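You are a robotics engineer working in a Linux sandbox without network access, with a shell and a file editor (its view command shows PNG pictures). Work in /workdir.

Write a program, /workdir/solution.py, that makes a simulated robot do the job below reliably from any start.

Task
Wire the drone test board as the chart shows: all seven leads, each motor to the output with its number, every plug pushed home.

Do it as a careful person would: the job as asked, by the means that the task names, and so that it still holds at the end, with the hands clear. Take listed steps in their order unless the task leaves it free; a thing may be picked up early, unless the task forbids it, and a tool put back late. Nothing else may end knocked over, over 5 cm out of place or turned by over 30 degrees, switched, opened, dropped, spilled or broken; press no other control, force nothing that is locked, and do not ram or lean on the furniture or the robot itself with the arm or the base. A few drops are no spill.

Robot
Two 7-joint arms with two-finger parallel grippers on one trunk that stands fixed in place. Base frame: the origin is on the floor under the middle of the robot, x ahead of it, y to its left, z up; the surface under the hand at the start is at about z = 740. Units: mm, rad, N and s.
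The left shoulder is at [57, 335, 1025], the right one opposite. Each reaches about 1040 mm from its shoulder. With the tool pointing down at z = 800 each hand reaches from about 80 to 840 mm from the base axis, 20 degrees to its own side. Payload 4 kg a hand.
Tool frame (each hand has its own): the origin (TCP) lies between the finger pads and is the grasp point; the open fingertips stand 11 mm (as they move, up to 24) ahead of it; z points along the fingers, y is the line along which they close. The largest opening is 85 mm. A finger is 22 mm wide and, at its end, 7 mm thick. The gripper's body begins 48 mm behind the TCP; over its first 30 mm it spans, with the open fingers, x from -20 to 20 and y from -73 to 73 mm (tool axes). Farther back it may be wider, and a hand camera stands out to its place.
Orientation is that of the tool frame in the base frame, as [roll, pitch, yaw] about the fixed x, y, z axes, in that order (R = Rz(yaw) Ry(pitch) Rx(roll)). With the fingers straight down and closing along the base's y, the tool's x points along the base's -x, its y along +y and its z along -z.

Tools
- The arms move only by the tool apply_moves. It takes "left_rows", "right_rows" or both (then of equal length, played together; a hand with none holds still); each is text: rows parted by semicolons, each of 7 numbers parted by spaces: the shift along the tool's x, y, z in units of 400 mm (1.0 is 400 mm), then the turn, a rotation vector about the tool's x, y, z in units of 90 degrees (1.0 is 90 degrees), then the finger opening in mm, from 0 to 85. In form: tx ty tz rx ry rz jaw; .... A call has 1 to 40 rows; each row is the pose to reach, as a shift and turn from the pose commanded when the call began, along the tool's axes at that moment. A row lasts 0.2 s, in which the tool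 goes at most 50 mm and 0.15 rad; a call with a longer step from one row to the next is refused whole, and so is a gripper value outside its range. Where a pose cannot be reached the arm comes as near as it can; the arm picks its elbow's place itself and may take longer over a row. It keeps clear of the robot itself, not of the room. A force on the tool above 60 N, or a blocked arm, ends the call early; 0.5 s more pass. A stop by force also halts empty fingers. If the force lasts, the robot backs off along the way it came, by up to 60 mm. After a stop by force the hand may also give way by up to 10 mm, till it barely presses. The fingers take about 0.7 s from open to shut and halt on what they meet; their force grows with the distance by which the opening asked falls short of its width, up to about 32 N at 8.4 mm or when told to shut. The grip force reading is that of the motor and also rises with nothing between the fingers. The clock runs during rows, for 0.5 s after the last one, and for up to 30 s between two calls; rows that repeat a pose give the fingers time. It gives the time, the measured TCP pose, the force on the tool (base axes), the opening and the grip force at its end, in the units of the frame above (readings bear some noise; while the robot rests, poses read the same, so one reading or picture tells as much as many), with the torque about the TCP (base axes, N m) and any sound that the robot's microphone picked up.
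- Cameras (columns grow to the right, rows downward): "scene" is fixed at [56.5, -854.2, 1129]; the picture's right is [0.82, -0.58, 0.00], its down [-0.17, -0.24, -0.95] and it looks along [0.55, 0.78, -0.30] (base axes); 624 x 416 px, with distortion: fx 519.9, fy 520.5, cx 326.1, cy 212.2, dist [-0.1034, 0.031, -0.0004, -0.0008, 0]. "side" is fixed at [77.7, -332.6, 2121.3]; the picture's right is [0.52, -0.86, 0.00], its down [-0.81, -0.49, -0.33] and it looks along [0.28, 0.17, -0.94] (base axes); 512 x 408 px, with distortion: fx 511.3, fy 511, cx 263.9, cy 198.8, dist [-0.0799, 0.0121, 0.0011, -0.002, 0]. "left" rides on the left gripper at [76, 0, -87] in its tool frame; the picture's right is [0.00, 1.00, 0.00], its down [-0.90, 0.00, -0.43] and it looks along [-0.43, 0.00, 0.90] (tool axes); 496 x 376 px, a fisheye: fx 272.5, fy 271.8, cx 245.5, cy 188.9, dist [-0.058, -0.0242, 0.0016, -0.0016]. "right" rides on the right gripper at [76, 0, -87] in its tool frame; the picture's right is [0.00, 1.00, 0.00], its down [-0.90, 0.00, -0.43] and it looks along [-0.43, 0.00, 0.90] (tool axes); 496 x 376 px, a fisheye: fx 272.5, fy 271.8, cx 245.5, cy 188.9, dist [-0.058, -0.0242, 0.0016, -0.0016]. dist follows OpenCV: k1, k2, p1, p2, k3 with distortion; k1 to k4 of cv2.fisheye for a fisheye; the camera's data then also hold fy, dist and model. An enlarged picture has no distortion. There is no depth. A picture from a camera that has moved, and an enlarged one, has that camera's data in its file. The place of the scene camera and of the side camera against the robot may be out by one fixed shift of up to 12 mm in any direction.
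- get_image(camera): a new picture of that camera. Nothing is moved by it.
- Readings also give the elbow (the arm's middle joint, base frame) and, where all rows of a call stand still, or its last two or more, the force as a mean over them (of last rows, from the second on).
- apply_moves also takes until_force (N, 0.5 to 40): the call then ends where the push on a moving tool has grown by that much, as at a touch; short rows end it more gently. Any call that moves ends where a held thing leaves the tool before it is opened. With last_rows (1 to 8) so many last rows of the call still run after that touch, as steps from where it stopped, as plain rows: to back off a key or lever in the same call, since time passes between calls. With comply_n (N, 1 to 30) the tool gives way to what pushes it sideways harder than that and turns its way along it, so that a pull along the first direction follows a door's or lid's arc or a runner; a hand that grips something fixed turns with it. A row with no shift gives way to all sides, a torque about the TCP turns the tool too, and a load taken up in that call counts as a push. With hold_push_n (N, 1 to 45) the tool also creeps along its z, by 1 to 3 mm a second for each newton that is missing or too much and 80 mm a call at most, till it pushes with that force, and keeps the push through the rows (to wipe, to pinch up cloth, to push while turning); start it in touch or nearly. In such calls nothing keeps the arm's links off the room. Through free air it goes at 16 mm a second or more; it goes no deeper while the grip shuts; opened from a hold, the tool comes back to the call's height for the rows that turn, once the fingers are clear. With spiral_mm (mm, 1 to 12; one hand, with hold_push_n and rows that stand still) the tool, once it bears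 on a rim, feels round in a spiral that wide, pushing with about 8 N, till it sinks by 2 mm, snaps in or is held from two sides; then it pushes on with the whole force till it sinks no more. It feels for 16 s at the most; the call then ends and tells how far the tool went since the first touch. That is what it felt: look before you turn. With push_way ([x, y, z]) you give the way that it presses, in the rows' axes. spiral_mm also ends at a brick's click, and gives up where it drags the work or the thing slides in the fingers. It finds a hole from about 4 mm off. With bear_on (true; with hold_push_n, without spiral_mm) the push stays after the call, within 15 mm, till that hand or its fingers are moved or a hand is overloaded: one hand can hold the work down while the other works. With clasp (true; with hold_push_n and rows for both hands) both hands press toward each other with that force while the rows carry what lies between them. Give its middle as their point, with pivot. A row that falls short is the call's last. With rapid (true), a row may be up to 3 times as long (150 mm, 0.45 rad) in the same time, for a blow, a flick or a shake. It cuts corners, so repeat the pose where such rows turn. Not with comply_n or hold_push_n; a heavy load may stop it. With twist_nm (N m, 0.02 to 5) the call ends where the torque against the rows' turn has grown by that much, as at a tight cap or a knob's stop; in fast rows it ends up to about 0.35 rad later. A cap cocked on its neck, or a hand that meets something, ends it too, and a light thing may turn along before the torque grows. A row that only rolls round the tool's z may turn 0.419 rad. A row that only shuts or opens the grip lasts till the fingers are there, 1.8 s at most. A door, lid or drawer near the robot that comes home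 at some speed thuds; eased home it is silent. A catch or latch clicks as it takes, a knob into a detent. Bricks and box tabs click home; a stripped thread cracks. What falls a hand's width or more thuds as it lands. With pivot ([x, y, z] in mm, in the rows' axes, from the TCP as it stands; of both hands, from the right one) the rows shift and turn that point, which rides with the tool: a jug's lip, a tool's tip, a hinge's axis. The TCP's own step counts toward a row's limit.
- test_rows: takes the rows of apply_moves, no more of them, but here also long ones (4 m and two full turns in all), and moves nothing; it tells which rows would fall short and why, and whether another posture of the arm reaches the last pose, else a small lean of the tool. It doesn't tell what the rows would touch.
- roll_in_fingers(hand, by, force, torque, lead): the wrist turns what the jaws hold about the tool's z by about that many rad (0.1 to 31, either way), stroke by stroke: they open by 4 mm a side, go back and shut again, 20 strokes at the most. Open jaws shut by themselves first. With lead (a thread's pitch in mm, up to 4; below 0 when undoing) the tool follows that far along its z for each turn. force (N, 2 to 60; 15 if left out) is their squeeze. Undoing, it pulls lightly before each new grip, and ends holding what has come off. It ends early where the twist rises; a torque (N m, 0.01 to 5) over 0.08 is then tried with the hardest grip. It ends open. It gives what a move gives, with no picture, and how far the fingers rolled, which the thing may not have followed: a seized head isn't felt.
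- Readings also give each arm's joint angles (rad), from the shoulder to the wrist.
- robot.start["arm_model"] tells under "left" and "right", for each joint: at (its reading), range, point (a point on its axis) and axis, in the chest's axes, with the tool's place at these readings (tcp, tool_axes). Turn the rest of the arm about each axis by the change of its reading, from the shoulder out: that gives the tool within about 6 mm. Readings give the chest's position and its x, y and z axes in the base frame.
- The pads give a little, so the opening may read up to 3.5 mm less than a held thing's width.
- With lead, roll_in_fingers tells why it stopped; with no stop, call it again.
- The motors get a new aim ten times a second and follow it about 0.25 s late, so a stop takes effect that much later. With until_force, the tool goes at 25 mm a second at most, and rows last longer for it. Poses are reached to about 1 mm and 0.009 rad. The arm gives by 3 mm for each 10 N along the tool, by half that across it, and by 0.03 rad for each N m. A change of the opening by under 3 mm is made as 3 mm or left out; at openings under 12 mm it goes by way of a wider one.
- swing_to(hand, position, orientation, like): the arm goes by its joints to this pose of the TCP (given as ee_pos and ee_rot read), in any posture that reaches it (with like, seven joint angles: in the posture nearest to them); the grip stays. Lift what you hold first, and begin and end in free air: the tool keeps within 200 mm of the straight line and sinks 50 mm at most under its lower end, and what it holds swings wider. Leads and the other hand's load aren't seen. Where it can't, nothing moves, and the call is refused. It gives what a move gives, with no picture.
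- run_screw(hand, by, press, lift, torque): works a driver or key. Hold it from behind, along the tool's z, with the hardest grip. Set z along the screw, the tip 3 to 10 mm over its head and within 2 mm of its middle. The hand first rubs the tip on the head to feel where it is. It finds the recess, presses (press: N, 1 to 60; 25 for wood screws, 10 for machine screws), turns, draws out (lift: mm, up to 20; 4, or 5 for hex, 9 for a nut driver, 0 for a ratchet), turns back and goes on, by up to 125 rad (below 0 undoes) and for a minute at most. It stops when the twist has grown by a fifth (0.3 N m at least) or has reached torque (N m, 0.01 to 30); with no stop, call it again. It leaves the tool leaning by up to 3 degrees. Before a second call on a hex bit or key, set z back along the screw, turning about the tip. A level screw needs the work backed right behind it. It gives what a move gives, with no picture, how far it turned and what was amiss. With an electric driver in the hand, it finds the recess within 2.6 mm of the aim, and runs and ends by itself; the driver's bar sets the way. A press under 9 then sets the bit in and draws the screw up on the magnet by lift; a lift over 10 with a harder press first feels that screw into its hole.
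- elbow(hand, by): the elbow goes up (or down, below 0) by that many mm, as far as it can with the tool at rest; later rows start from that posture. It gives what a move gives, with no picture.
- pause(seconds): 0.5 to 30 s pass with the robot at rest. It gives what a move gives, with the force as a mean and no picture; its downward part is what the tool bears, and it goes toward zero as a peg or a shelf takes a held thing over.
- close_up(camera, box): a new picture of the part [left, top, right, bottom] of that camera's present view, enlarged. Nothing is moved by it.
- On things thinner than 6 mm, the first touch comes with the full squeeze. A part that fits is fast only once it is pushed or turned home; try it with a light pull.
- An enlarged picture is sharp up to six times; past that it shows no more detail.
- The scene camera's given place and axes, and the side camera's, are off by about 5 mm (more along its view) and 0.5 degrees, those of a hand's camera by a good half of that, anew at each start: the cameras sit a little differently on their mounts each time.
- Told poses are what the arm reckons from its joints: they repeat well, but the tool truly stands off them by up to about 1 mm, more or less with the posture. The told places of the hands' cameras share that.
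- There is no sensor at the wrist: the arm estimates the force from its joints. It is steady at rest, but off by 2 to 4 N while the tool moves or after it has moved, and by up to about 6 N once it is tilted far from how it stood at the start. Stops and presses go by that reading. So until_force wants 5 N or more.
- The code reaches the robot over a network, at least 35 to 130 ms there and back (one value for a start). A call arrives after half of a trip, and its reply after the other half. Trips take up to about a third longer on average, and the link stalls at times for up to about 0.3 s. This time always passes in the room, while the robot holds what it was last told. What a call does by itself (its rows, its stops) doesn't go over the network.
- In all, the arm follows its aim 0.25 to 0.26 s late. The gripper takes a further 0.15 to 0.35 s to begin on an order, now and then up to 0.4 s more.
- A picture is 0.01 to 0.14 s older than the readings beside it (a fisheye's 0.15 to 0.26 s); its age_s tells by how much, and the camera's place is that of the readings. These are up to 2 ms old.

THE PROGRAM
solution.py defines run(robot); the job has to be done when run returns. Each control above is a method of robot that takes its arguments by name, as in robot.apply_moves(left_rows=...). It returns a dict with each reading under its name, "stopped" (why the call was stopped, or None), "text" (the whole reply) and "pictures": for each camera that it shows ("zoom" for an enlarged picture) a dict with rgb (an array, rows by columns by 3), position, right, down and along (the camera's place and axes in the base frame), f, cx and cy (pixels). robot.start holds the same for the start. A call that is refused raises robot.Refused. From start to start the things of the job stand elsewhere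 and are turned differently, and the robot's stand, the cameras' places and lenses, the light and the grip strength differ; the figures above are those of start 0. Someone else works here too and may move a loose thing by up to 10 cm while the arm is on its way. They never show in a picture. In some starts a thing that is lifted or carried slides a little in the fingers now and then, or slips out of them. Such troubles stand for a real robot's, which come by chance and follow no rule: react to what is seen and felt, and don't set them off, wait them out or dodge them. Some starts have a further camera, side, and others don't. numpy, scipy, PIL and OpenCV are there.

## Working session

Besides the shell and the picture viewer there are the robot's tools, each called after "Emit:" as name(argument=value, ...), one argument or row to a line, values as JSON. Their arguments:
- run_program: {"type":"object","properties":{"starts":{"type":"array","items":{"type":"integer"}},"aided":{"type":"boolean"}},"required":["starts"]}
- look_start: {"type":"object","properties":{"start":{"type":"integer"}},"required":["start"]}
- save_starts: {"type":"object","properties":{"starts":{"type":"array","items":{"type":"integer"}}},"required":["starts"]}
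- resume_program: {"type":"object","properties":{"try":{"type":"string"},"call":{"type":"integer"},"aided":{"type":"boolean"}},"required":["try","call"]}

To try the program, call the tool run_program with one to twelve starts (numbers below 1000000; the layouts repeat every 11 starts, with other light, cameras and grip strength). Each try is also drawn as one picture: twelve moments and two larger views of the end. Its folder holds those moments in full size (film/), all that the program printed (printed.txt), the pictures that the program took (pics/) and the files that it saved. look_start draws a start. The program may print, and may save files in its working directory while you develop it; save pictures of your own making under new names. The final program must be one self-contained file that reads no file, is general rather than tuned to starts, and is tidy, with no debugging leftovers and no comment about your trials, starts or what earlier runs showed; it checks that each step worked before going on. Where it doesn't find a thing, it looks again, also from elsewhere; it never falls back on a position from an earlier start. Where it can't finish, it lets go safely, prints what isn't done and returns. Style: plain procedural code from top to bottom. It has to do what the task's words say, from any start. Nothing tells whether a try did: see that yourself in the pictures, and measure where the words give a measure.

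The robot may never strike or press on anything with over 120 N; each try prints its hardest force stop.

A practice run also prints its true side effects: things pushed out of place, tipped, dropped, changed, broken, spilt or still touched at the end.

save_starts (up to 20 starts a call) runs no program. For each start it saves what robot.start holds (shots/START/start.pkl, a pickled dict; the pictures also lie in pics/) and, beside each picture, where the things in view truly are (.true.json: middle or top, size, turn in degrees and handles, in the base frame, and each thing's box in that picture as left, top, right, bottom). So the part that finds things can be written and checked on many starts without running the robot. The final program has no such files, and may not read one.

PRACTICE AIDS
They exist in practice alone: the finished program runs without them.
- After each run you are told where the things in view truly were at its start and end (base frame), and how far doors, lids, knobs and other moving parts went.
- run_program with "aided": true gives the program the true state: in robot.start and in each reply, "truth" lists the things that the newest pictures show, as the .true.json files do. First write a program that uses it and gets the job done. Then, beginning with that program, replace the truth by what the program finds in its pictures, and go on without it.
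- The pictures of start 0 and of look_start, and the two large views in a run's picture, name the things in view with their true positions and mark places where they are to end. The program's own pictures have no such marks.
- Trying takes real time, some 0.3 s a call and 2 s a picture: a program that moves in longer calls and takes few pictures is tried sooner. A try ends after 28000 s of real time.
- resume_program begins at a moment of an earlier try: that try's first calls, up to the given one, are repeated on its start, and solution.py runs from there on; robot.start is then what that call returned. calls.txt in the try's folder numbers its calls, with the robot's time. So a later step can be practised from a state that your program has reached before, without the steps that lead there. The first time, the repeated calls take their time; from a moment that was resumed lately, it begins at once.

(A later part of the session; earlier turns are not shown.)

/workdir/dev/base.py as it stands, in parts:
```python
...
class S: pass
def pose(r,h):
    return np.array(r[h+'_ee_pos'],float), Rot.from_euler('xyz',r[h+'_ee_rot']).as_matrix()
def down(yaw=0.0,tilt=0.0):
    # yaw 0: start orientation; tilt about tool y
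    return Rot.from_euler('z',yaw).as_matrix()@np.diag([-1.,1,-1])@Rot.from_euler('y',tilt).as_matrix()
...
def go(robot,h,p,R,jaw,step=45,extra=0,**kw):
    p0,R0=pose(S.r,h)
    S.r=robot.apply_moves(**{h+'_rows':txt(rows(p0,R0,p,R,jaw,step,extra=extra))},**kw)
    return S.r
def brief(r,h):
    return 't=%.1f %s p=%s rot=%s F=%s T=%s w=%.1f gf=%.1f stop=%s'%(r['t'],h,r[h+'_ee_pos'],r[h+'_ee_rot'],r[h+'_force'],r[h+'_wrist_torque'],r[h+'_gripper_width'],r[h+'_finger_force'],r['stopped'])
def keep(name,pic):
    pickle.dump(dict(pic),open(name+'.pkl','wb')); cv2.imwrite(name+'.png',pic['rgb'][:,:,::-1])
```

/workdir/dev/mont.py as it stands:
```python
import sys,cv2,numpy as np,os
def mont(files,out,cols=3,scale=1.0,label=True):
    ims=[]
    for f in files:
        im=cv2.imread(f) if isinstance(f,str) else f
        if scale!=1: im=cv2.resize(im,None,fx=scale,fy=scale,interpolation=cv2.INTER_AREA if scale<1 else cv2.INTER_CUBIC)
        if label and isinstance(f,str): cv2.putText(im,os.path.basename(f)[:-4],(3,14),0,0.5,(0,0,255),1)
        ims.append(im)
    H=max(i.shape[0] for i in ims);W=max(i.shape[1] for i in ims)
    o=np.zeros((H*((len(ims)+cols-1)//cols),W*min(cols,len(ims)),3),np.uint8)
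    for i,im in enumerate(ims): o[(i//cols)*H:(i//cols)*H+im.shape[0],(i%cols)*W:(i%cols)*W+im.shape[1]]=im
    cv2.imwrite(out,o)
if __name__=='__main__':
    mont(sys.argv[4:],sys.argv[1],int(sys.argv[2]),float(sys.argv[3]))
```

View /workdir/v/t1.png

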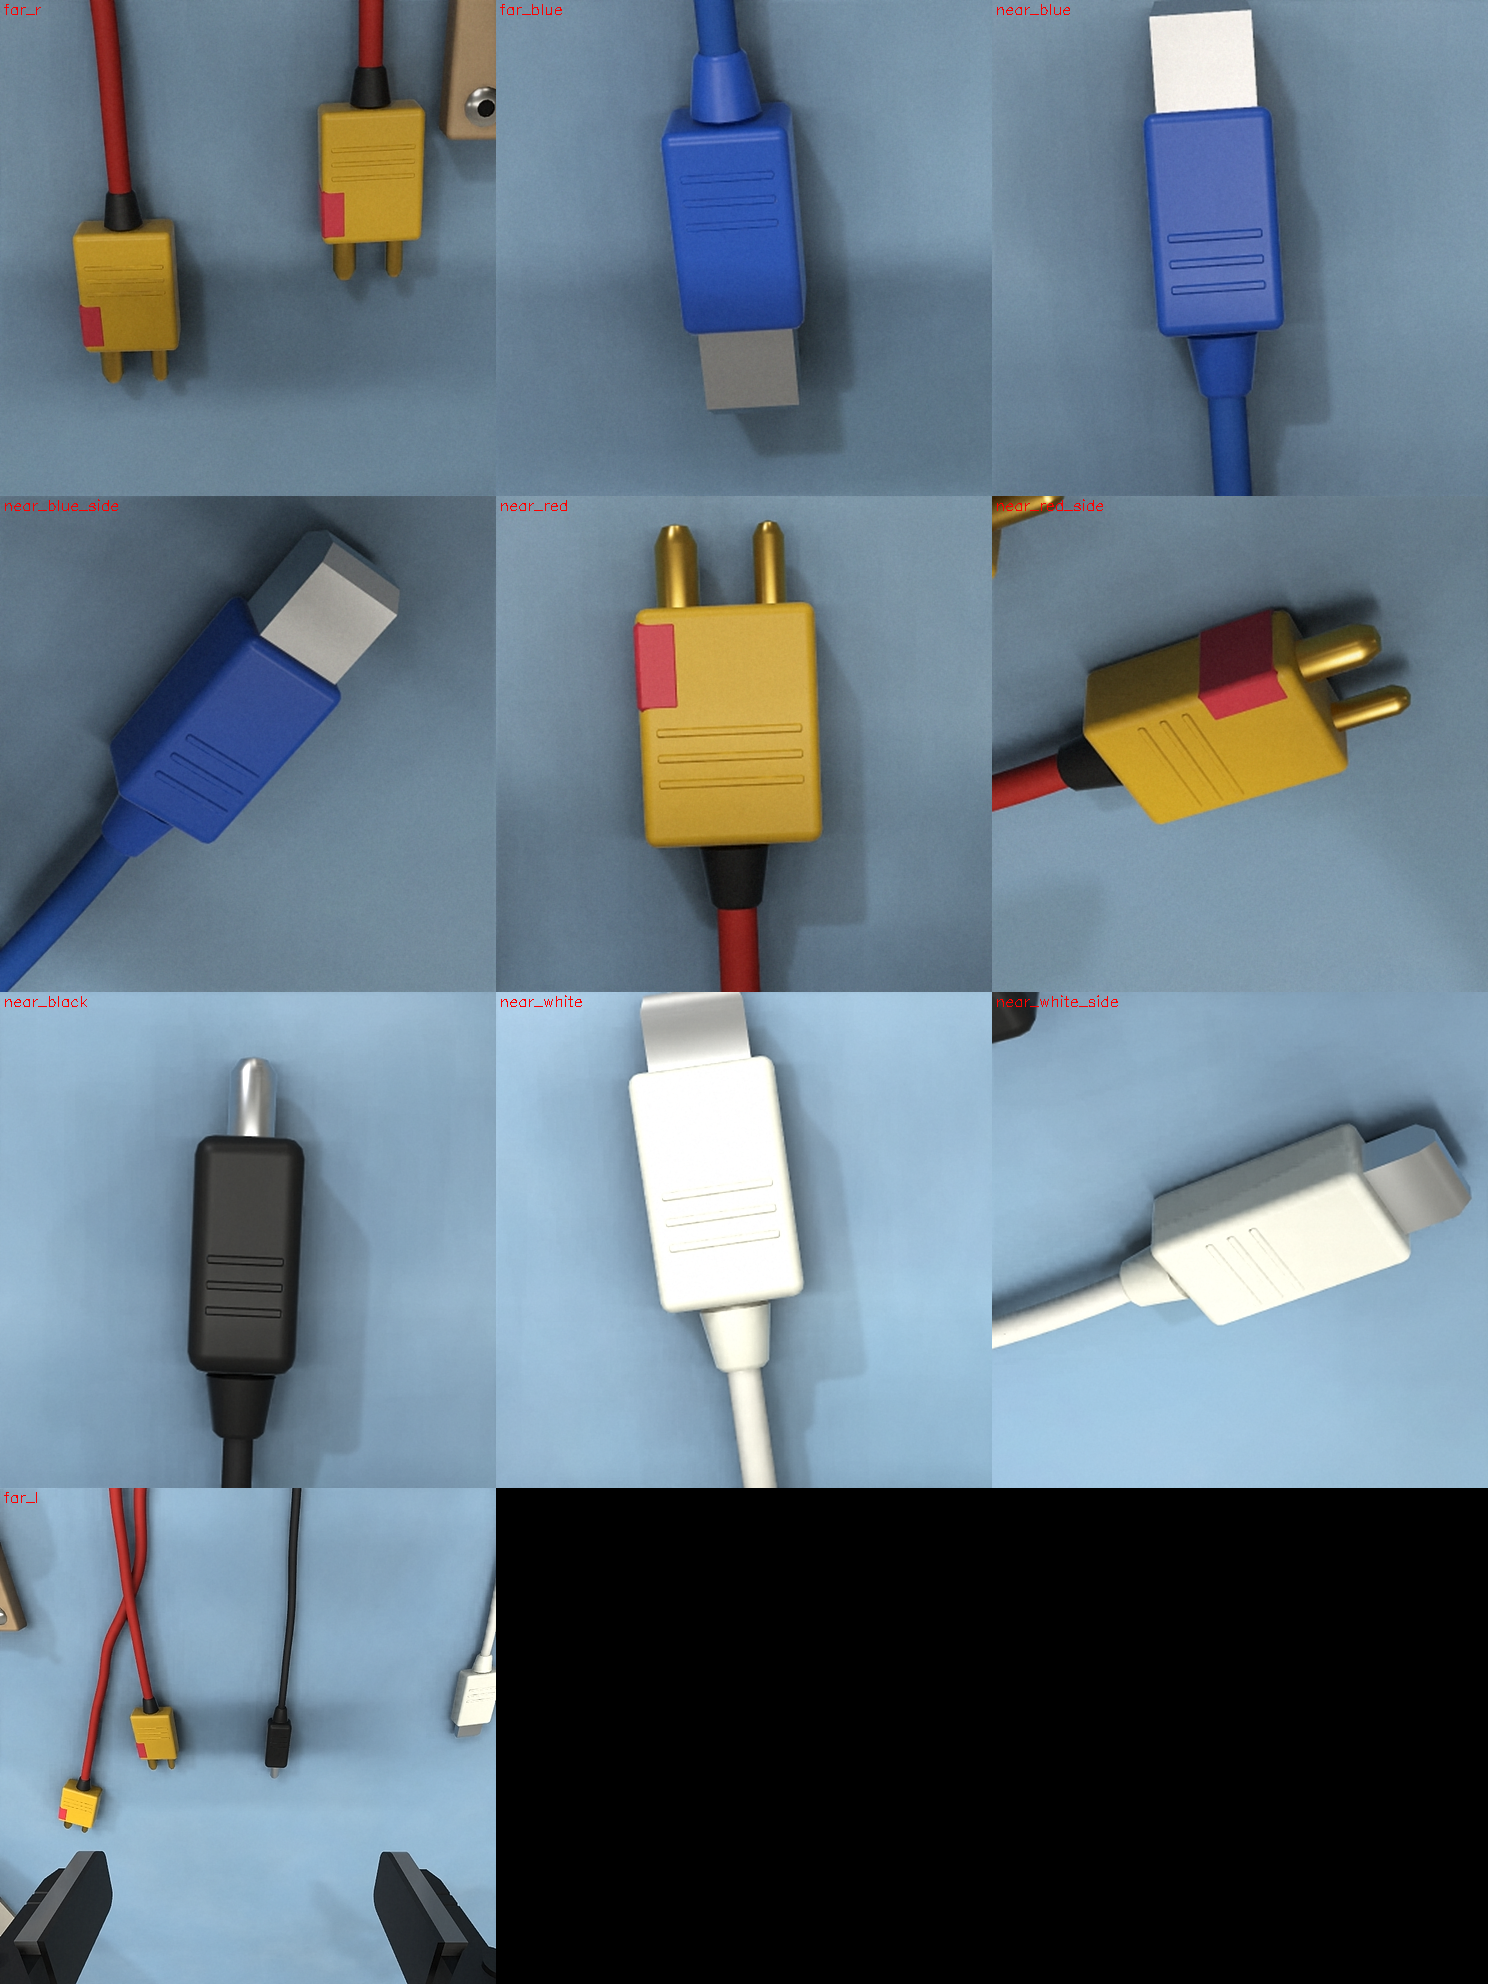

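View /workdir/v/t2.png

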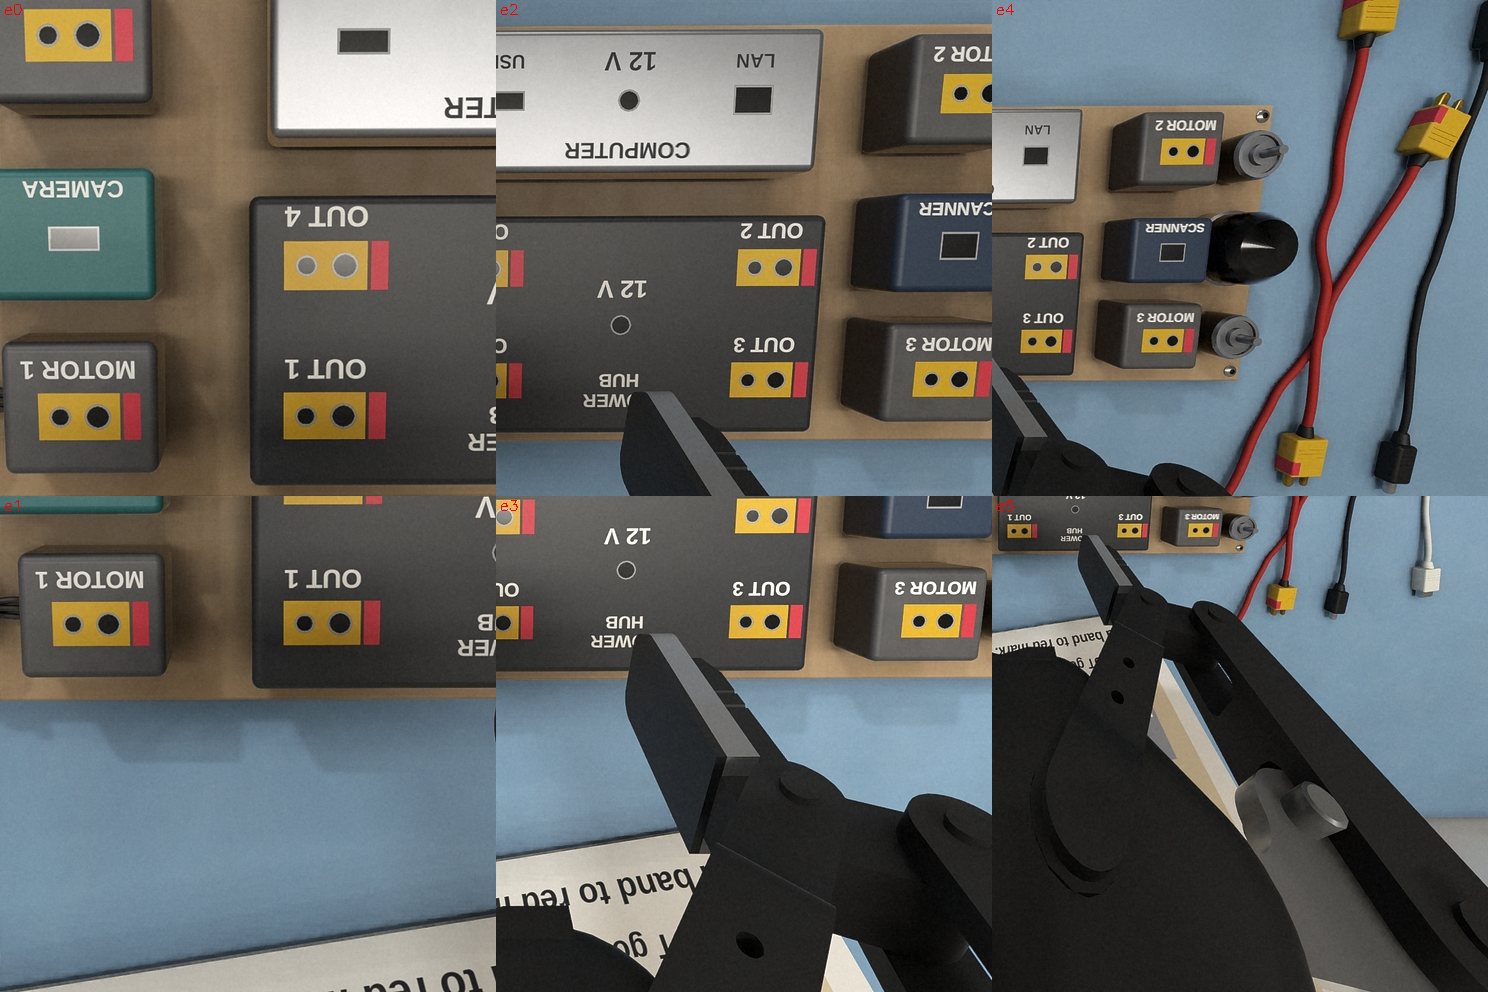

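```bash
cd /workdir; head -6 runs/003_start0/printed.txt; python3 dev/mont.py v/t2.png 3 1 runs/003_start0/e{6,8,10,7,9,11}.png
cat > dev/tri.py <<'EOF'
import pickle,cv2,numpy as np
from scipy.optimize import least_squares
def ray(p,uv):
    d=p['along']+p['right']*(uv[0]-p['cx'])/p['f']+p['down']*(uv[1]-p['cy'])/p['f']; return d/np.linalg.norm(d)
def onz(p,uv,z):
    d=ray(p,uv); return p['position']+d*(z-p['position'][2])/d[2]
obs=[]
for i in range(12):
    p=pickle.load(open(f'runs/003_start0/e{i}.pkl','rb'))
    hsv=cv2.cvtColor(p['rgb'],cv2.COLOR_RGB2HSV)
    m=((hsv[...,0]>15)&(hsv[...,0]<35)&(hsv[...,1]>170)&(hsv[...,2]>100)).astype(np.uint8)
    cs,_=cv2.findContours(m,cv2.RETR_EXTERNAL,cv2.CHAIN_APPROX_NONE)
    for c in cs:
        if cv2.contourArea(c)<200: continue
        if c.min()<2 or c.max()>493: continue
        w=np.array([onz(p,q,772) for q in c[:,0]])[:,:2].astype(np.float32)
        (cx,cy),sz,a=cv2.minAreaRect(w)
        M=cv2.moments(w); P=np.array([M['m10']/M['m00'],M['m01']/M['m00'],772])
        obs.append((i,p['position'],P,sz))
used=set()
for i,o in enumerate(obs):
    if i in used: continue
    g=[j for j,q in enumerate(obs) if np.linalg.norm(q[2]-o[2])<15]; used|=set(g)
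    A=np.zeros((3,3));b=np.zeros(3)
    for j in g:
        d=obs[j][2]-obs[j][1]; d/=np.linalg.norm(d); M=np.eye(3)-np.outer(d,d); A+=M;b+=M@obs[j][1]
    if len(g)>1: print(np.round(np.linalg.solve(A,b),1),len(g),np.round(o[3],1))
EOF
python3 dev/tri.py
```

```text
e0 [ 650. -130.  892.] t=4.4 right p=[648.5, -130.5, 894.7] rot=[-3.14, -0.325, -3.141] F=[-0.1, -0.9, -0.1] T=[0.27, -0.02, 0.09] w=85.1 gf=0.0 stop=None
e1 [ 730. -130.  892.] t=5.2 right p=[648.0, -130.0, 894.2] rot=[-3.14, -0.327, -3.14] F=[0.2, -1.2, -0.6] T=[0.26, 0.08, 0.09] w=85.1 gf=0.1 stop=None
e2 [650. -25. 892.] t=6.1 right p=[647.7, -127.5, 894.3] rot=[-3.14, -0.327, -3.14] F=[0.7, -1.3, 0.3] T=[0.49, 0.12, 0.11] w=85.1 gf=0.1 stop=None
e3 [730. -25. 892.] t=7.0 right p=[647.7, -127.5, 894.3] rot=[-3.14, -0.327, -3.14] F=[0.9, -1.2, 0.3] T=[0.48, 0.13, 0.13] w=85.1 gf=0.1 stop=None
e4 [650.  80. 892.] t=7.8 right p=[647.5, -124.3, 894.4] rot=[-3.14, -0.325, -3.14] F=[1.0, -1.5, -0.1] T=[0.55, 0.12, 0.09] w=85.1 gf=0.1 stop=None
e5 [730.  80. 892.] t=8.7 right p=[647.4, -124.5, 894.2] rot=[-3.14, -0.325, -3.14] F=[1.0, -1.5, -0.1] T=[0.55, 0.14, 0.09] w=85.1 gf=0.1 stop=None
[ 657.1 -179.6  773. ] 4 [13.1 23.6]
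[ 656.6 -107.4  772.6] 4 [13.4 23.6]
[653.9   2.3 776.5] 5 [12.5 23.2]
[654.3  75.1 775.6] 5 [12.9 23.3]
[610.2   1.5 776.2] 4 [12.4 23. ]
[ 574.2 -194.1 1052.2] 2 [24.9 25.6]
[547.5  74.2 776.4] 2 [12.5 22.8]
```

View /workdir/v/t2.png

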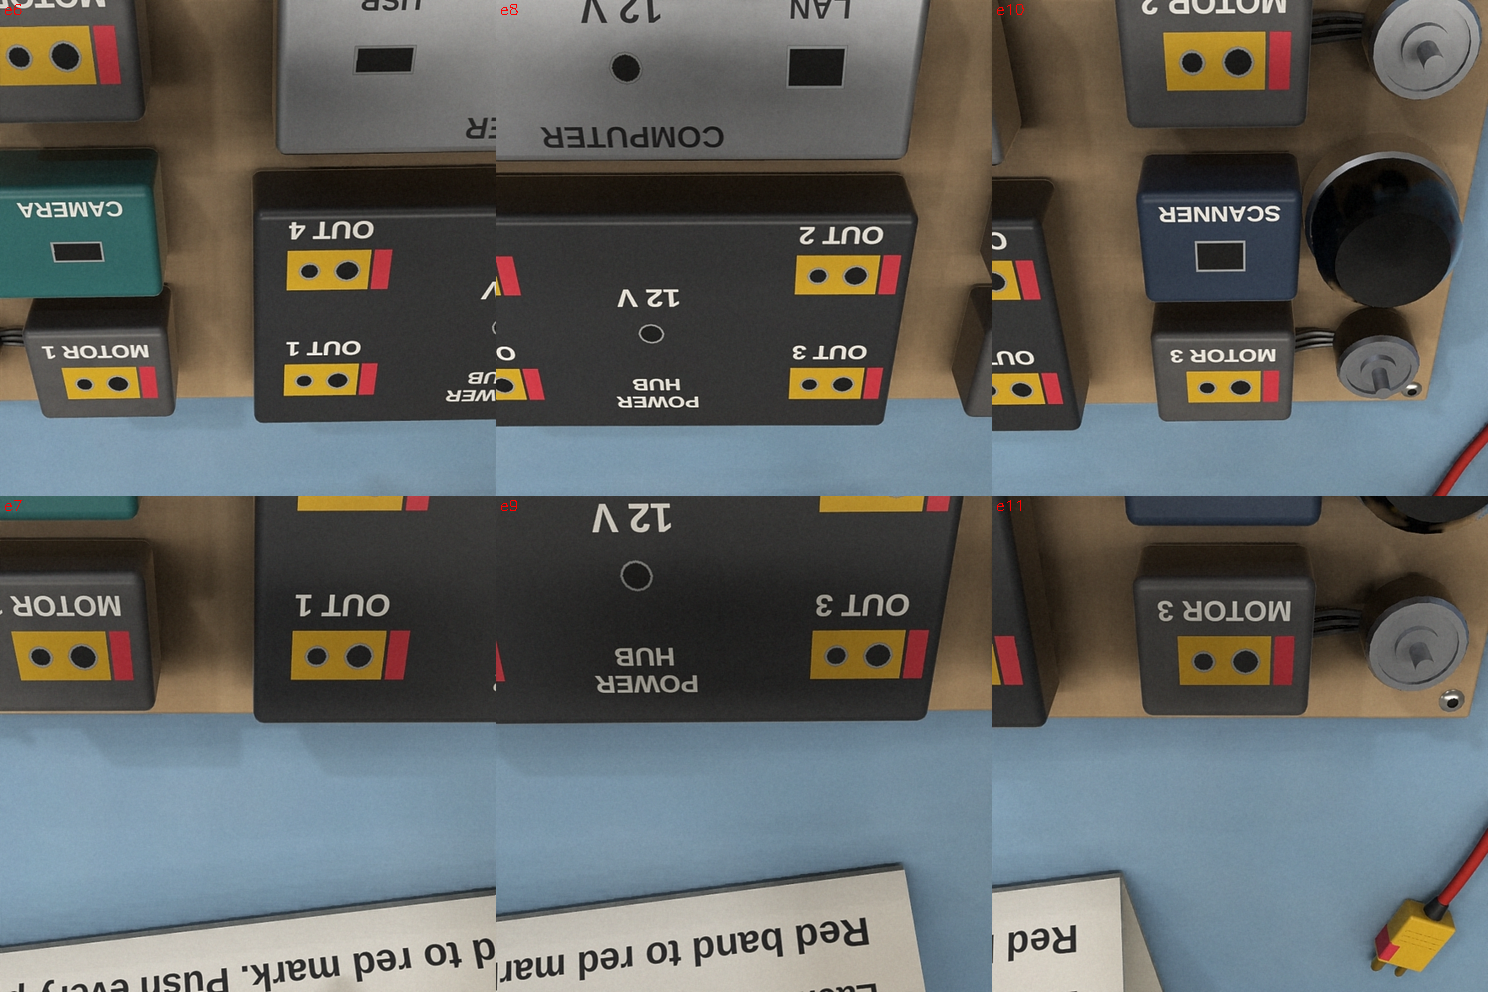

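```bash
cd /workdir; cat > dev/survey.py <<'EOF'
import json,pickle,numpy as np,cv2
def grid_view(p,x0,x1,y0,y1,z,res):
    X,Y=np.meshgrid(np.arange(x1,x0,-res),np.arange(y1,y0,-res),indexing='ij')
    d=np.stack([X,Y,np.full_like(X,z,dtype=float)],-1)-p['position']
    v=np.stack([d@p['right'],d@p['down'],d@p['along']],-1)
    r=np.hypot(v[...,0],v[...,1]); th=np.arctan2(r,v[...,2]); k=p['dist']
    td=th*(1+k[0]*th**2+k[1]*th**4+k[2]*th**6+k[3]*th**8)
    u=p['f']*td*v[...,0]/r+p['cx']; w=p['fy']*td*v[...,1]/r+p['cy']
    return cv2.remap(p['rgb'],u.astype(np.float32),w.astype(np.float32),cv2.INTER_LINEAR)
ims=[]
for s in range(11):
    T={}
    for c in ('scene','side','left','right'):
        for t in json.load(open(f'shots/{s}/pics/000_{c}.true.json'))['things']: T[(t['name'],tuple(t['centre']))]=t
    print(s,' | '.join('%s %s'%(t['name'].split()[0][:3],[tuple(int(v) for v in t['corners'][i][:2]) for i in ((0,2) if t['corners'][0]!=t['corners'][2] else (0,1))]) for t in T.values() if 'corners' in t).replace(' ',''))
    print('    others',{t['name'] for t in T.values()}-{'red power lead','yellow power plug','black barrel lead','black barrel plug'}, 'tilts',[t['tilt'] for t in T.values() if 'tilt' in t and t['tilt']!=90])
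    d=pickle.load(open(f'shots/{s}/start.pkl','rb'))
    a=grid_view(d['pictures']['right'],320,880,-560,560,745,2.0); b=grid_view(d['pictures']['left'],320,880,-560,560,745,2.0)
    a[:,:230]=b[:,:230]
    im=a[:,:,::-1].copy(); cv2.putText(im,str(s),(5,20),0,0.7,(0,0,255),2); ims.append(im)
from mont import mont
mont(ims,'v/t1.png',3)
EOF
python3 dev/survey.py
```

```text
0 red[(482,210),(728,209)]|red[(435,-280),(681,-270)]|red[(552,255),(780,161)]|red[(460,-326),(706,-322)]|bla[(488,289),(734,278)]|blu[(500,-424),(749,-410)]
    others {'blue network lead'} tilts [87]
1 red[(478,180),(723,155)]|red[(570,-305),(814,-331)]|red[(479,252),(725,239)]|red[(542,-360),(771,-273)]|bla[(556,316),(801,300)]|blu[(462,-397),(712,-392)]
    others {'blue network lead'} tilts []
2 red[(455,171),(699,202)]|red[(542,-272),(788,-269)]|red[(559,254),(805,267)]|red[(575,-365),(819,-333)]|bla[(459,385),(688,299)]|blu[(475,-277),(713,-355)]
    others {'blue network lead'} tilts []
3 red[(536,185),(774,247)]|red[(456,-294),(700,-264)]|red[(546,258),(786,310)]|red[(425,-354),(670,-331)]|bla[(446,220),(692,216)]|blu[(556,-414),(804,-379)]
    others {'blue network lead'} tilts [88, 88]
4 red[(425,184),(670,168)]|red[(527,-274),(764,-341)]|red[(444,231),(690,244)]|red[(431,-345),(677,-345)]|bla[(444,286),(690,290)]|blu[(549,-432),(799,-436)]
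    others {'blue network lead'} tilts []
5 red[(452,174),(698,185)]|red[(509,-304),(751,-262)]|red[(524,271),(770,280)]|red[(555,-375),(801,-367)]|bla[(429,281),(675,297)]|blu[(565,-434),(814,-410)]
    others {'blue network lead'} tilts []
6 red[(526,210),(767,255)]|red[(434,-304),(680,-302)]|red[(454,253),(695,212)]|red[(552,-342),(797,-365)]|bla[(537,278),(776,333)]|blu[(556,-402),(804,-437)]
    others {'blue network lead'} tilts [89]
7 red[(509,176),(754,166)]|red[(541,-286),(777,-356)]|red[(474,215),(720,210)]|red[(530,-379),(753,-281)]|bla[(546,292),(787,343)]|blu[(505,-458),(753,-420)]
    others {'blue network lead'} tilts [89]
8 red[(546,200),(791,198)]|red[(471,-257),(715,-291)]|red[(478,160),(707,248)]|red[(549,-289),(791,-323)]|bla[(531,377),(768,313)]|blu[(512,-402),(760,-374)]
    others {'blue network lead'} tilts [87]
9 red[(441,201),(687,185)]|red[(521,-311),(766,-339)]|red[(511,218),(757,209)]|red[(458,-348),(704,-352)]|bla[(574,293),(820,291)]|blu[(523,-416),(772,-435)]
    others {'blue network lead'} tilts []
10 red[(436,168),(680,203)]|red[(449,-265),(694,-282)]|red[(502,245),(748,236)]|red[(513,-364),(749,-297)]|bla[(459,289),(705,293)]|blu[(506,-317),(751,-359)]
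    others {'blue network lead'} tilts []
```

View /workdir/v/t1.png

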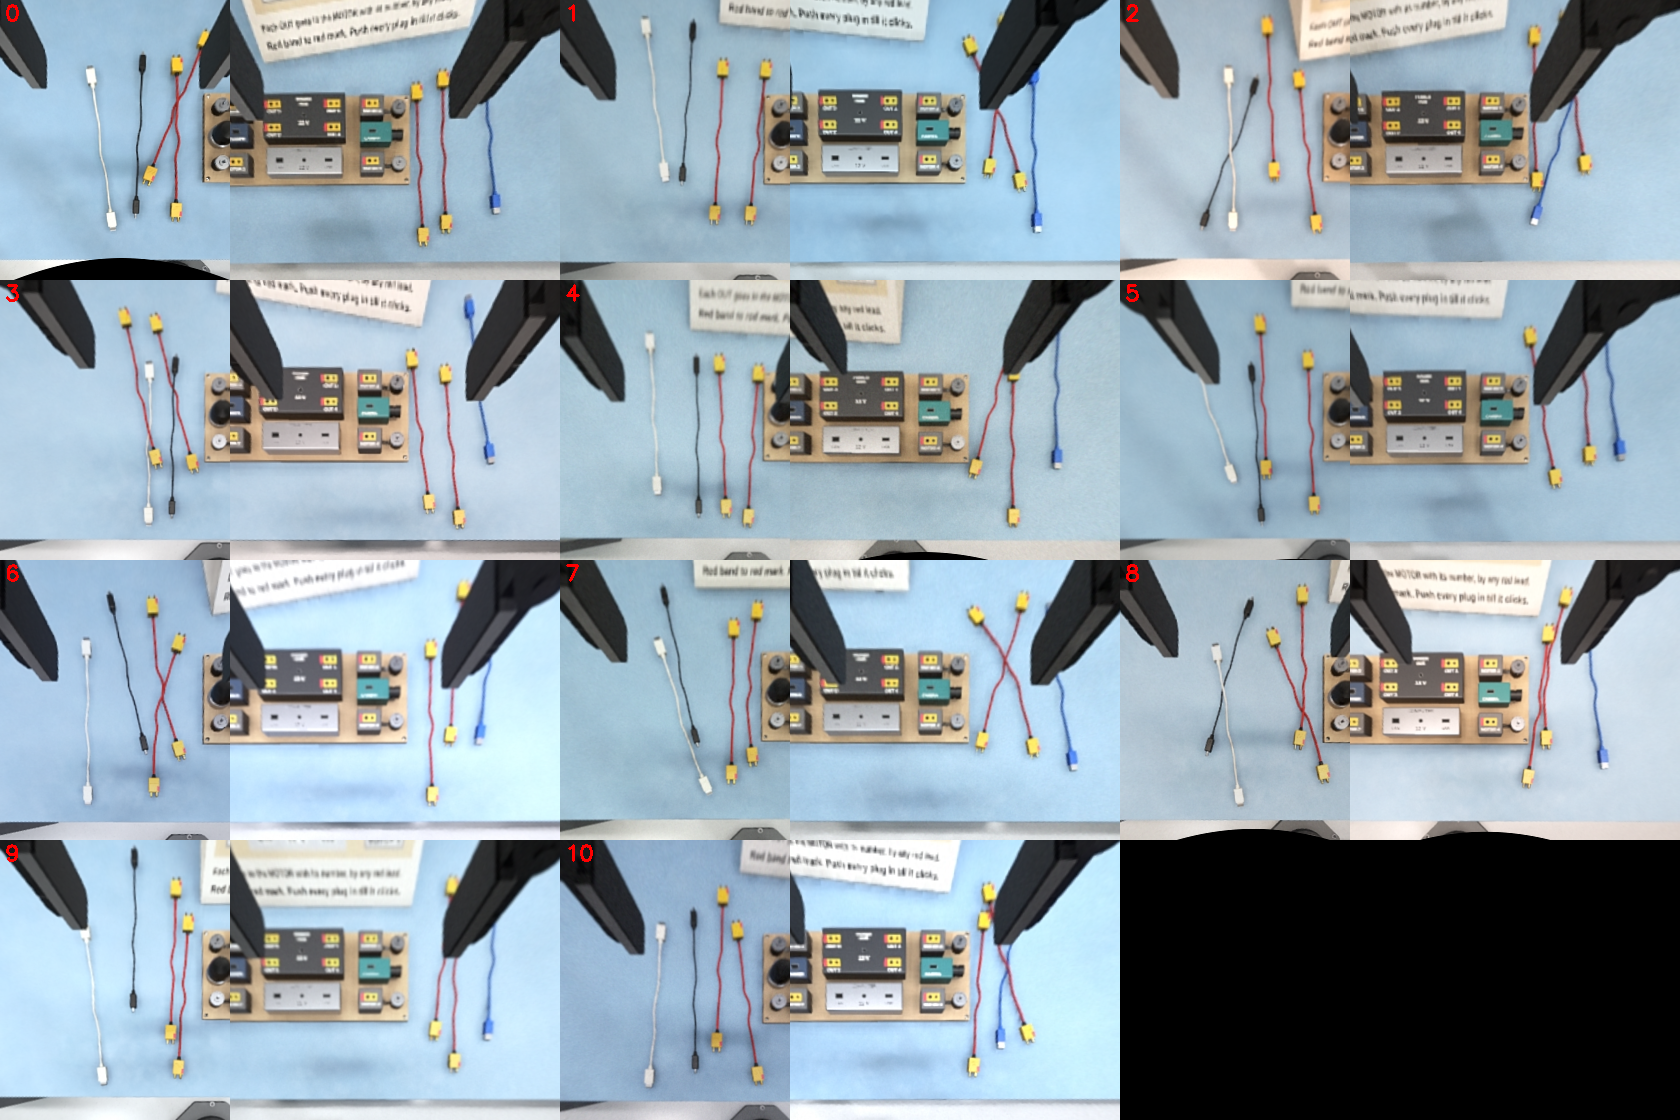

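```bash
cd /workdir; cat >> dev/base.py <<'EOF'
def cam_now(robot,h):
    pic=dict(robot.start['pictures'][h]) if h in robot.start['pictures'] else None
    return pic
CAMP=np.array([76,0,-87.]); CAMR=np.array([[0,1,0],[-.9023,0,-.4311],[-.4311,0,.9023]])
def px(h,P):
    p,R=pose(S.r,h); v=CAMR@(R.T@(np.array(P,float)-p)-CAMP)
    r=np.hypot(v[0],v[1]); th=np.arctan2(r,v[2]); td=th*(1-.058*th**2-.0242*th**4+.0016*th**6-.0016*th**8)
    return np.array([245.5+272.5*td*v[0]/r,188.9+271.8*td*v[1]/r])
def zoom(robot,h,P,half,name):
    u,v=px(h,P)
    b=[int(max(0,u-half)),int(max(0,v-half)),int(min(495,u+half)),int(min(375,v+half))]
    r=robot.close_up(camera=h,box=b); keep(name,r['pictures']['zoom']); return r
def szoom(robot,P,half,name,cam='scene'):
    if not hasattr(S,cam): setattr(S,cam,robot.start['pictures'][cam] if cam in robot.start['pictures'] else robot.get_image(camera=cam)['pictures'][cam])
    pic=getattr(S,cam)
    d=np.array(P,float)-pic['position']; z=d@pic['along']; u=pic['cx']+pic['f']*(d@pic['right'])/z; v=pic['cy']+pic['f']*(d@pic['down'])/z
    h=half*pic['f']/z; H,W=pic['rgb'].shape[:2]
    b=[int(max(0,u-h*1.5)),int(max(0,v-h)),int(min(W-1,u+h*1.5)),int(min(H-1,v+h))]
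    r=robot.close_up(camera=cam,box=b); keep(name,r['pictures']['zoom']); return r
def jaw(robot,h,w):
    S.r=robot.apply_moves(**{h+'_rows':'0 0 0 0 0 0 %f'%w}); return S.r
def near(r,P,d=60,name='plug'):
    return [(t['name'][:6],t['centre'],t.get('yaw'),t.get('tilt')) for t in r.get('truth',[]) if name in t['name'] and np.linalg.norm(np.array(t['centre'][:2])-P[:2])<d]
EOF
cat dev/base.py > solution.py; cat >> solution.py <<'EOF'
def run(robot):
    S.r=robot.start; h='right'
    go(robot,'left',[450,400,1000],down(0),85)
    r=go(robot,h,[440,-327,800],down(0),38); print(brief(r,h))
    r=go(robot,h,[440,-327,775],down(0),38); print(brief(r,h))
    r=go(robot,h,[440,-327,750],down(0),38,step=3,until_force=6); print(brief(r,h), r['text'])
    p,R=pose(r,h)
    r=go(robot,h,[440,-327,p[2]+3],down(0),38); print(brief(r,h))
    szoom(robot,[440,-327,810],80,'s0')
    r=jaw(robot,h,0); print(brief(r,h))
    zoom(robot,h,[440,-327,745],60,'s1')
    r=go(robot,h,[440,-327,850],down(0),0,step=25); print(brief(r,h))
    szoom(robot,[520,-327,850],140,'s2')
    r=go(robot,h,[500,-327,950],down(0),0,step=25); print(brief(r,h))
    szoom(robot,[560,-327,900],180,'s3')
    r=go(robot,h,[560,-327,1080],down(0),0,step=25); print(brief(r,h))
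    r=szoom(robot,[560,-327,950],200,'s4'); print(near(r,[560,-327],200))
    for i in range(4):
        r=szoom(robot,[560,-327,950],200,'s5_%d'%i); print(near(r,[560,-327],200)[-1:])
        robot.pause(seconds=0.5)
    r=go(robot,h,[560,-327,1100],down(0,-0.8),0,step=25); print(brief(r,h))
    r=go(robot,h,[560,-327,1100],down(0,0),0,step=25); print(brief(r,h))
    r=go(robot,h,[560,-327,1100],down(-1.57,0),0,step=25); print(brief(r,h))
    r=szoom(robot,[560,-327,950],200,'s6'); print(near(r,[560,-327],200))
    r=go(robot,h,[560,-327,1100],down(-3.1,0),0,step=25); print(brief(r,h))
    r=szoom(robot,[560,-327,950],200,'s7'); print(near(r,[560,-327],200))
    r=go(robot,h,[560,-327,1100],down(-3.1,1.4),0,step=25); print(brief(r,h))
    r=szoom(robot,[560,-327,950],200,'s8'); print(near(r,[560,-327],200))
EOF
```

```text
(no output)
```

Emit:
run_program(
  starts=[0],
  aided=true,
)

```text
start 0: the program ran to its end; ended at 36 s after 30 calls; force stops 0; side effects: ib power four a is still touched; picture: runs/004_start0/film.png
truly, at the start (base frame, mm): red power lead middle [605.0, 208.0, 745.0]; yellow power plug middle [461.0, 210.0, 745.0], turned -92.0 degrees; yellow power plug middle [749.0, 210.0, 746.0], turned -89.0 degrees; red power lead middle [558.0, -275.0, 743.0]; yellow power plug middle [414.0, -281.0, 745.0], turned -88.0 degrees; yellow power plug middle [702.0, -269.0, 745.0], turned -88.0 degrees; red power lead middle [666.0, 209.0, 743.0]; yellow power plug middle [533.0, 262.0, 745.0], turned -111.0 degrees; yellow power plug middle [799.0, 154.0, 745.0], turned -112.0 degrees; red power lead middle [583.0, -324.0, 743.0]; yellow power plug middle [439.0, -327.0, 745.0], turned -89.0 degrees; yellow power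 plug middle [727.0, -322.0, 745.0], turned -89.0 degrees; black barrel lead middle [611.0, 283.0, 743.0]; black barrel plug middle [467.0, 290.0, 745.0], turned -92.0 degrees; black barrel plug middle [755.0, 277.0, 745.0], turned -92.0 degrees; blue network lead middle [625.0, -417.0, 744.0]
truly, at the end (base frame, mm): red power lead middle [605.0, 208.0, 745.0]; yellow power plug middle [461.0, 210.0, 745.0], turned -92.0 degrees; yellow power plug middle [749.0, 210.0, 746.0], turned -89.0 degrees; red power lead middle [558.0, -275.0, 743.0]; yellow power plug middle [414.0, -281.0, 745.0], turned -88.0 degrees; yellow power plug middle [702.0, -269.0, 745.0], turned -88.0 degrees; red power lead middle [666.0, 209.0, 743.0]; yellow power plug middle [533.0, 262.0, 745.0], turned -111.0 degrees; yellow power plug middle [799.0, 154.0, 745.0], turned -112.0 degrees; red power lead middle [581.0, -326.0, 955.0]; yellow power plug middle [580.0, -326.0, 1098.0], turned 92.0 degrees; yellow power plug middle [582.0, -327.0, 811.0], turned 92.0 degrees; black barrel lead middle [611.0, 283.0, 743.0]; black barrel plug middle [467.0, 290.0, 745.0], turned -92.0 degrees; black barrel plug middle [755.0, 277.0, 745.0], turned -92.0 degrees; blue network lead middle [625.0, -417.0, 744.0]
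 position: [-0.0, -0.1, 1024.8]
chest axes: [[1.0, 0.0, 0.0], [0.0, 1.0, 0.0], [0.0, 0.0, 1.0]]
stopped in row 7 (right hand): the force on the tool changed by as much as was asked; the commanded pose now lies on the row's line, as far along as the tool got
t=7.7 right p=[439.3, -327.9, 765.2] rot=[3.138, 0.003, 3.135] F=[-0.3, 0.6, 0.1] T=[0.2, -0.04, 0.1] w=38.4 gf=0.1 stop=None
t=9.1 right p=[439.3, -327.8, 765.1] rot=[3.138, 0.003, 3.135] F=[-0.2, 0.7, 0.1] T=[0.21, -0.02, 0.1] w=21.3 gf=31.5 stop=None
t=10.6 right p=[439.9, -325.6, 851.3] rot=[-3.138, 0.002, -3.14] F=[-1.0, -0.8, -1.0] T=[0.19, -0.18, 0.02] w=21.3 gf=31.5 stop=None
t=12.2 right p=[500.2, -327.4, 949.1] rot=[3.14, -0.005, 3.141] F=[0.8, -0.4, -0.8] T=[0.24, 0.2, -0.09] w=21.3 gf=31.7 stop=None
t=14.1 right p=[559.6, -327.0, 1080.9] rot=[3.14, 0.0, 3.14] F=[0.3, -0.2, -1.2] T=[0.1, 0.1, -0.29] w=21.3 gf=31.2 stop=None
[('yellow', [414.0, -281.0, 745.0], -88.0, 90), ('yellow', [702.0, -269.0, 745.0], -88.0, 90), ('yellow', [559.0, -327.0, 1061.0], -90.0, 90), ('yellow', [689.0, -326.0, 835.0], -90.0, 9)]
[('yellow', [668.0, -327.0, 828.0], -91.0, 4)]
[('yellow', [639.0, -326.0, 823.0], -91.0, 4)]
[('yellow', [635.0, -325.0, 823.0], -91.0, 5)]
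[('yellow', [633.0, -324.0, 822.0], -90.0, 6)]
t=21.2 right p=[559.8, -326.3, 1099.3] rot=[-3.135, 0.805, -3.136] F=[1.1, 0.9, -1.9] T=[0.12, 0.0, -0.35] w=21.3 gf=31.8 stop=None
t=23.2 right p=[560.3, -327.7, 1100.5] rot=[3.136, 0.002, -3.14] F=[-0.3, 0.0, 0.3] T=[0.22, 0.03, -0.14] w=20.7 gf=31.8 stop=None
t=26.2 right p=[560.0, -327.0, 1100.3] rot=[-3.142, 0.003, 1.576] F=[0.7, 0.6, 0.6] T=[0.08, 0.01, -0.17] w=21.3 gf=31.6 stop=None
[('yellow', [414.0, -281.0, 745.0], -88.0, 90), ('yellow', [702.0, -269.0, 745.0], -88.0, 90), ('yellow', [560.0, -326.0, 1080.0], -179.0, 90), ('yellow', [542.0, -414.0, 842.0], 177.0, 5)]
t=29.1 right p=[560.0, -327.0, 1100.2] rot=[3.14, 0.004, 0.042] F=[0.6, -0.3, -0.2] T=[0.12, 0.05, 0.07] w=21.3 gf=31.5 stop=None
[('yellow', [414.0, -281.0, 745.0], -88.0, 90), ('yellow', [702.0, -269.0, 745.0], -88.0, 90), ('yellow', [561.0, -326.0, 1080.0], 93.0, 90), ('yellow', [458.0, -325.0, 844.0], 92.0, 5)]
t=35.5 right p=[561.2, -326.9, 1100.1] rot=[-3.11, -1.392, 0.003] F=[3.5, 2.4, -2.8] T=[0.26, -0.17, -0.48] w=21.3 gf=32.1 stop=None
[('yellow', [414.0, -281.0, 745.0], -88.0, 90), ('yellow', [702.0, -269.0, 745.0], -88.0, 90), ('yellow', [580.0, -326.0, 1098.0], 92.0, 170), ('yellow', [584.0, -326.0, 811.0], 92.0, 1)]
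```

```bash
cd /workdir; R=runs/004_start0; grep -E "^t=|ee_pos|force:" $R/printed.txt | head -8; python3 dev/mont.py v/t1.png 3 0.9 $R/{s0,s1,s2,s3,s4,s5_3,s6,s7,s8}.png
```

```text
t=4.1 right p=[439.1, -327.0, 799.7] rot=[3.136, 0.0, -3.14] F=[0.3, 0.4, -0.2] T=[0.05, 0.02, 0.1] w=38.4 gf=0.0 stop=None
t=5.0 right p=[441.0, -326.8, 774.9] rot=[-3.138, -0.003, -3.14] F=[0.5, -0.5, 0.6] T=[-0.01, 0.08, -0.24] w=38.4 gf=0.1 stop=None
t=6.9 right p=[441.1, -326.9, 762.9] rot=[-3.138, -0.002, -3.14] F=[-0.8, 0.6, 1.8] T=[0.13, -0.04, 0.17] w=38.4 gf=0.4 stop=stopped in row 7 (right hand): the force on the tool changed by as much as was asked; the commanded pose now lies on the row's line, as far along as the tool got t: 6.9
left_ee_pos: [451.1, 399.6, 999.7]
left_force: [0.2, 0.8, 0.0]
left_finger_force: 0.0
right_ee_pos: [441.1, -326.9, 762.9]
right_force: [-0.8, 0.6, 1.8]
```

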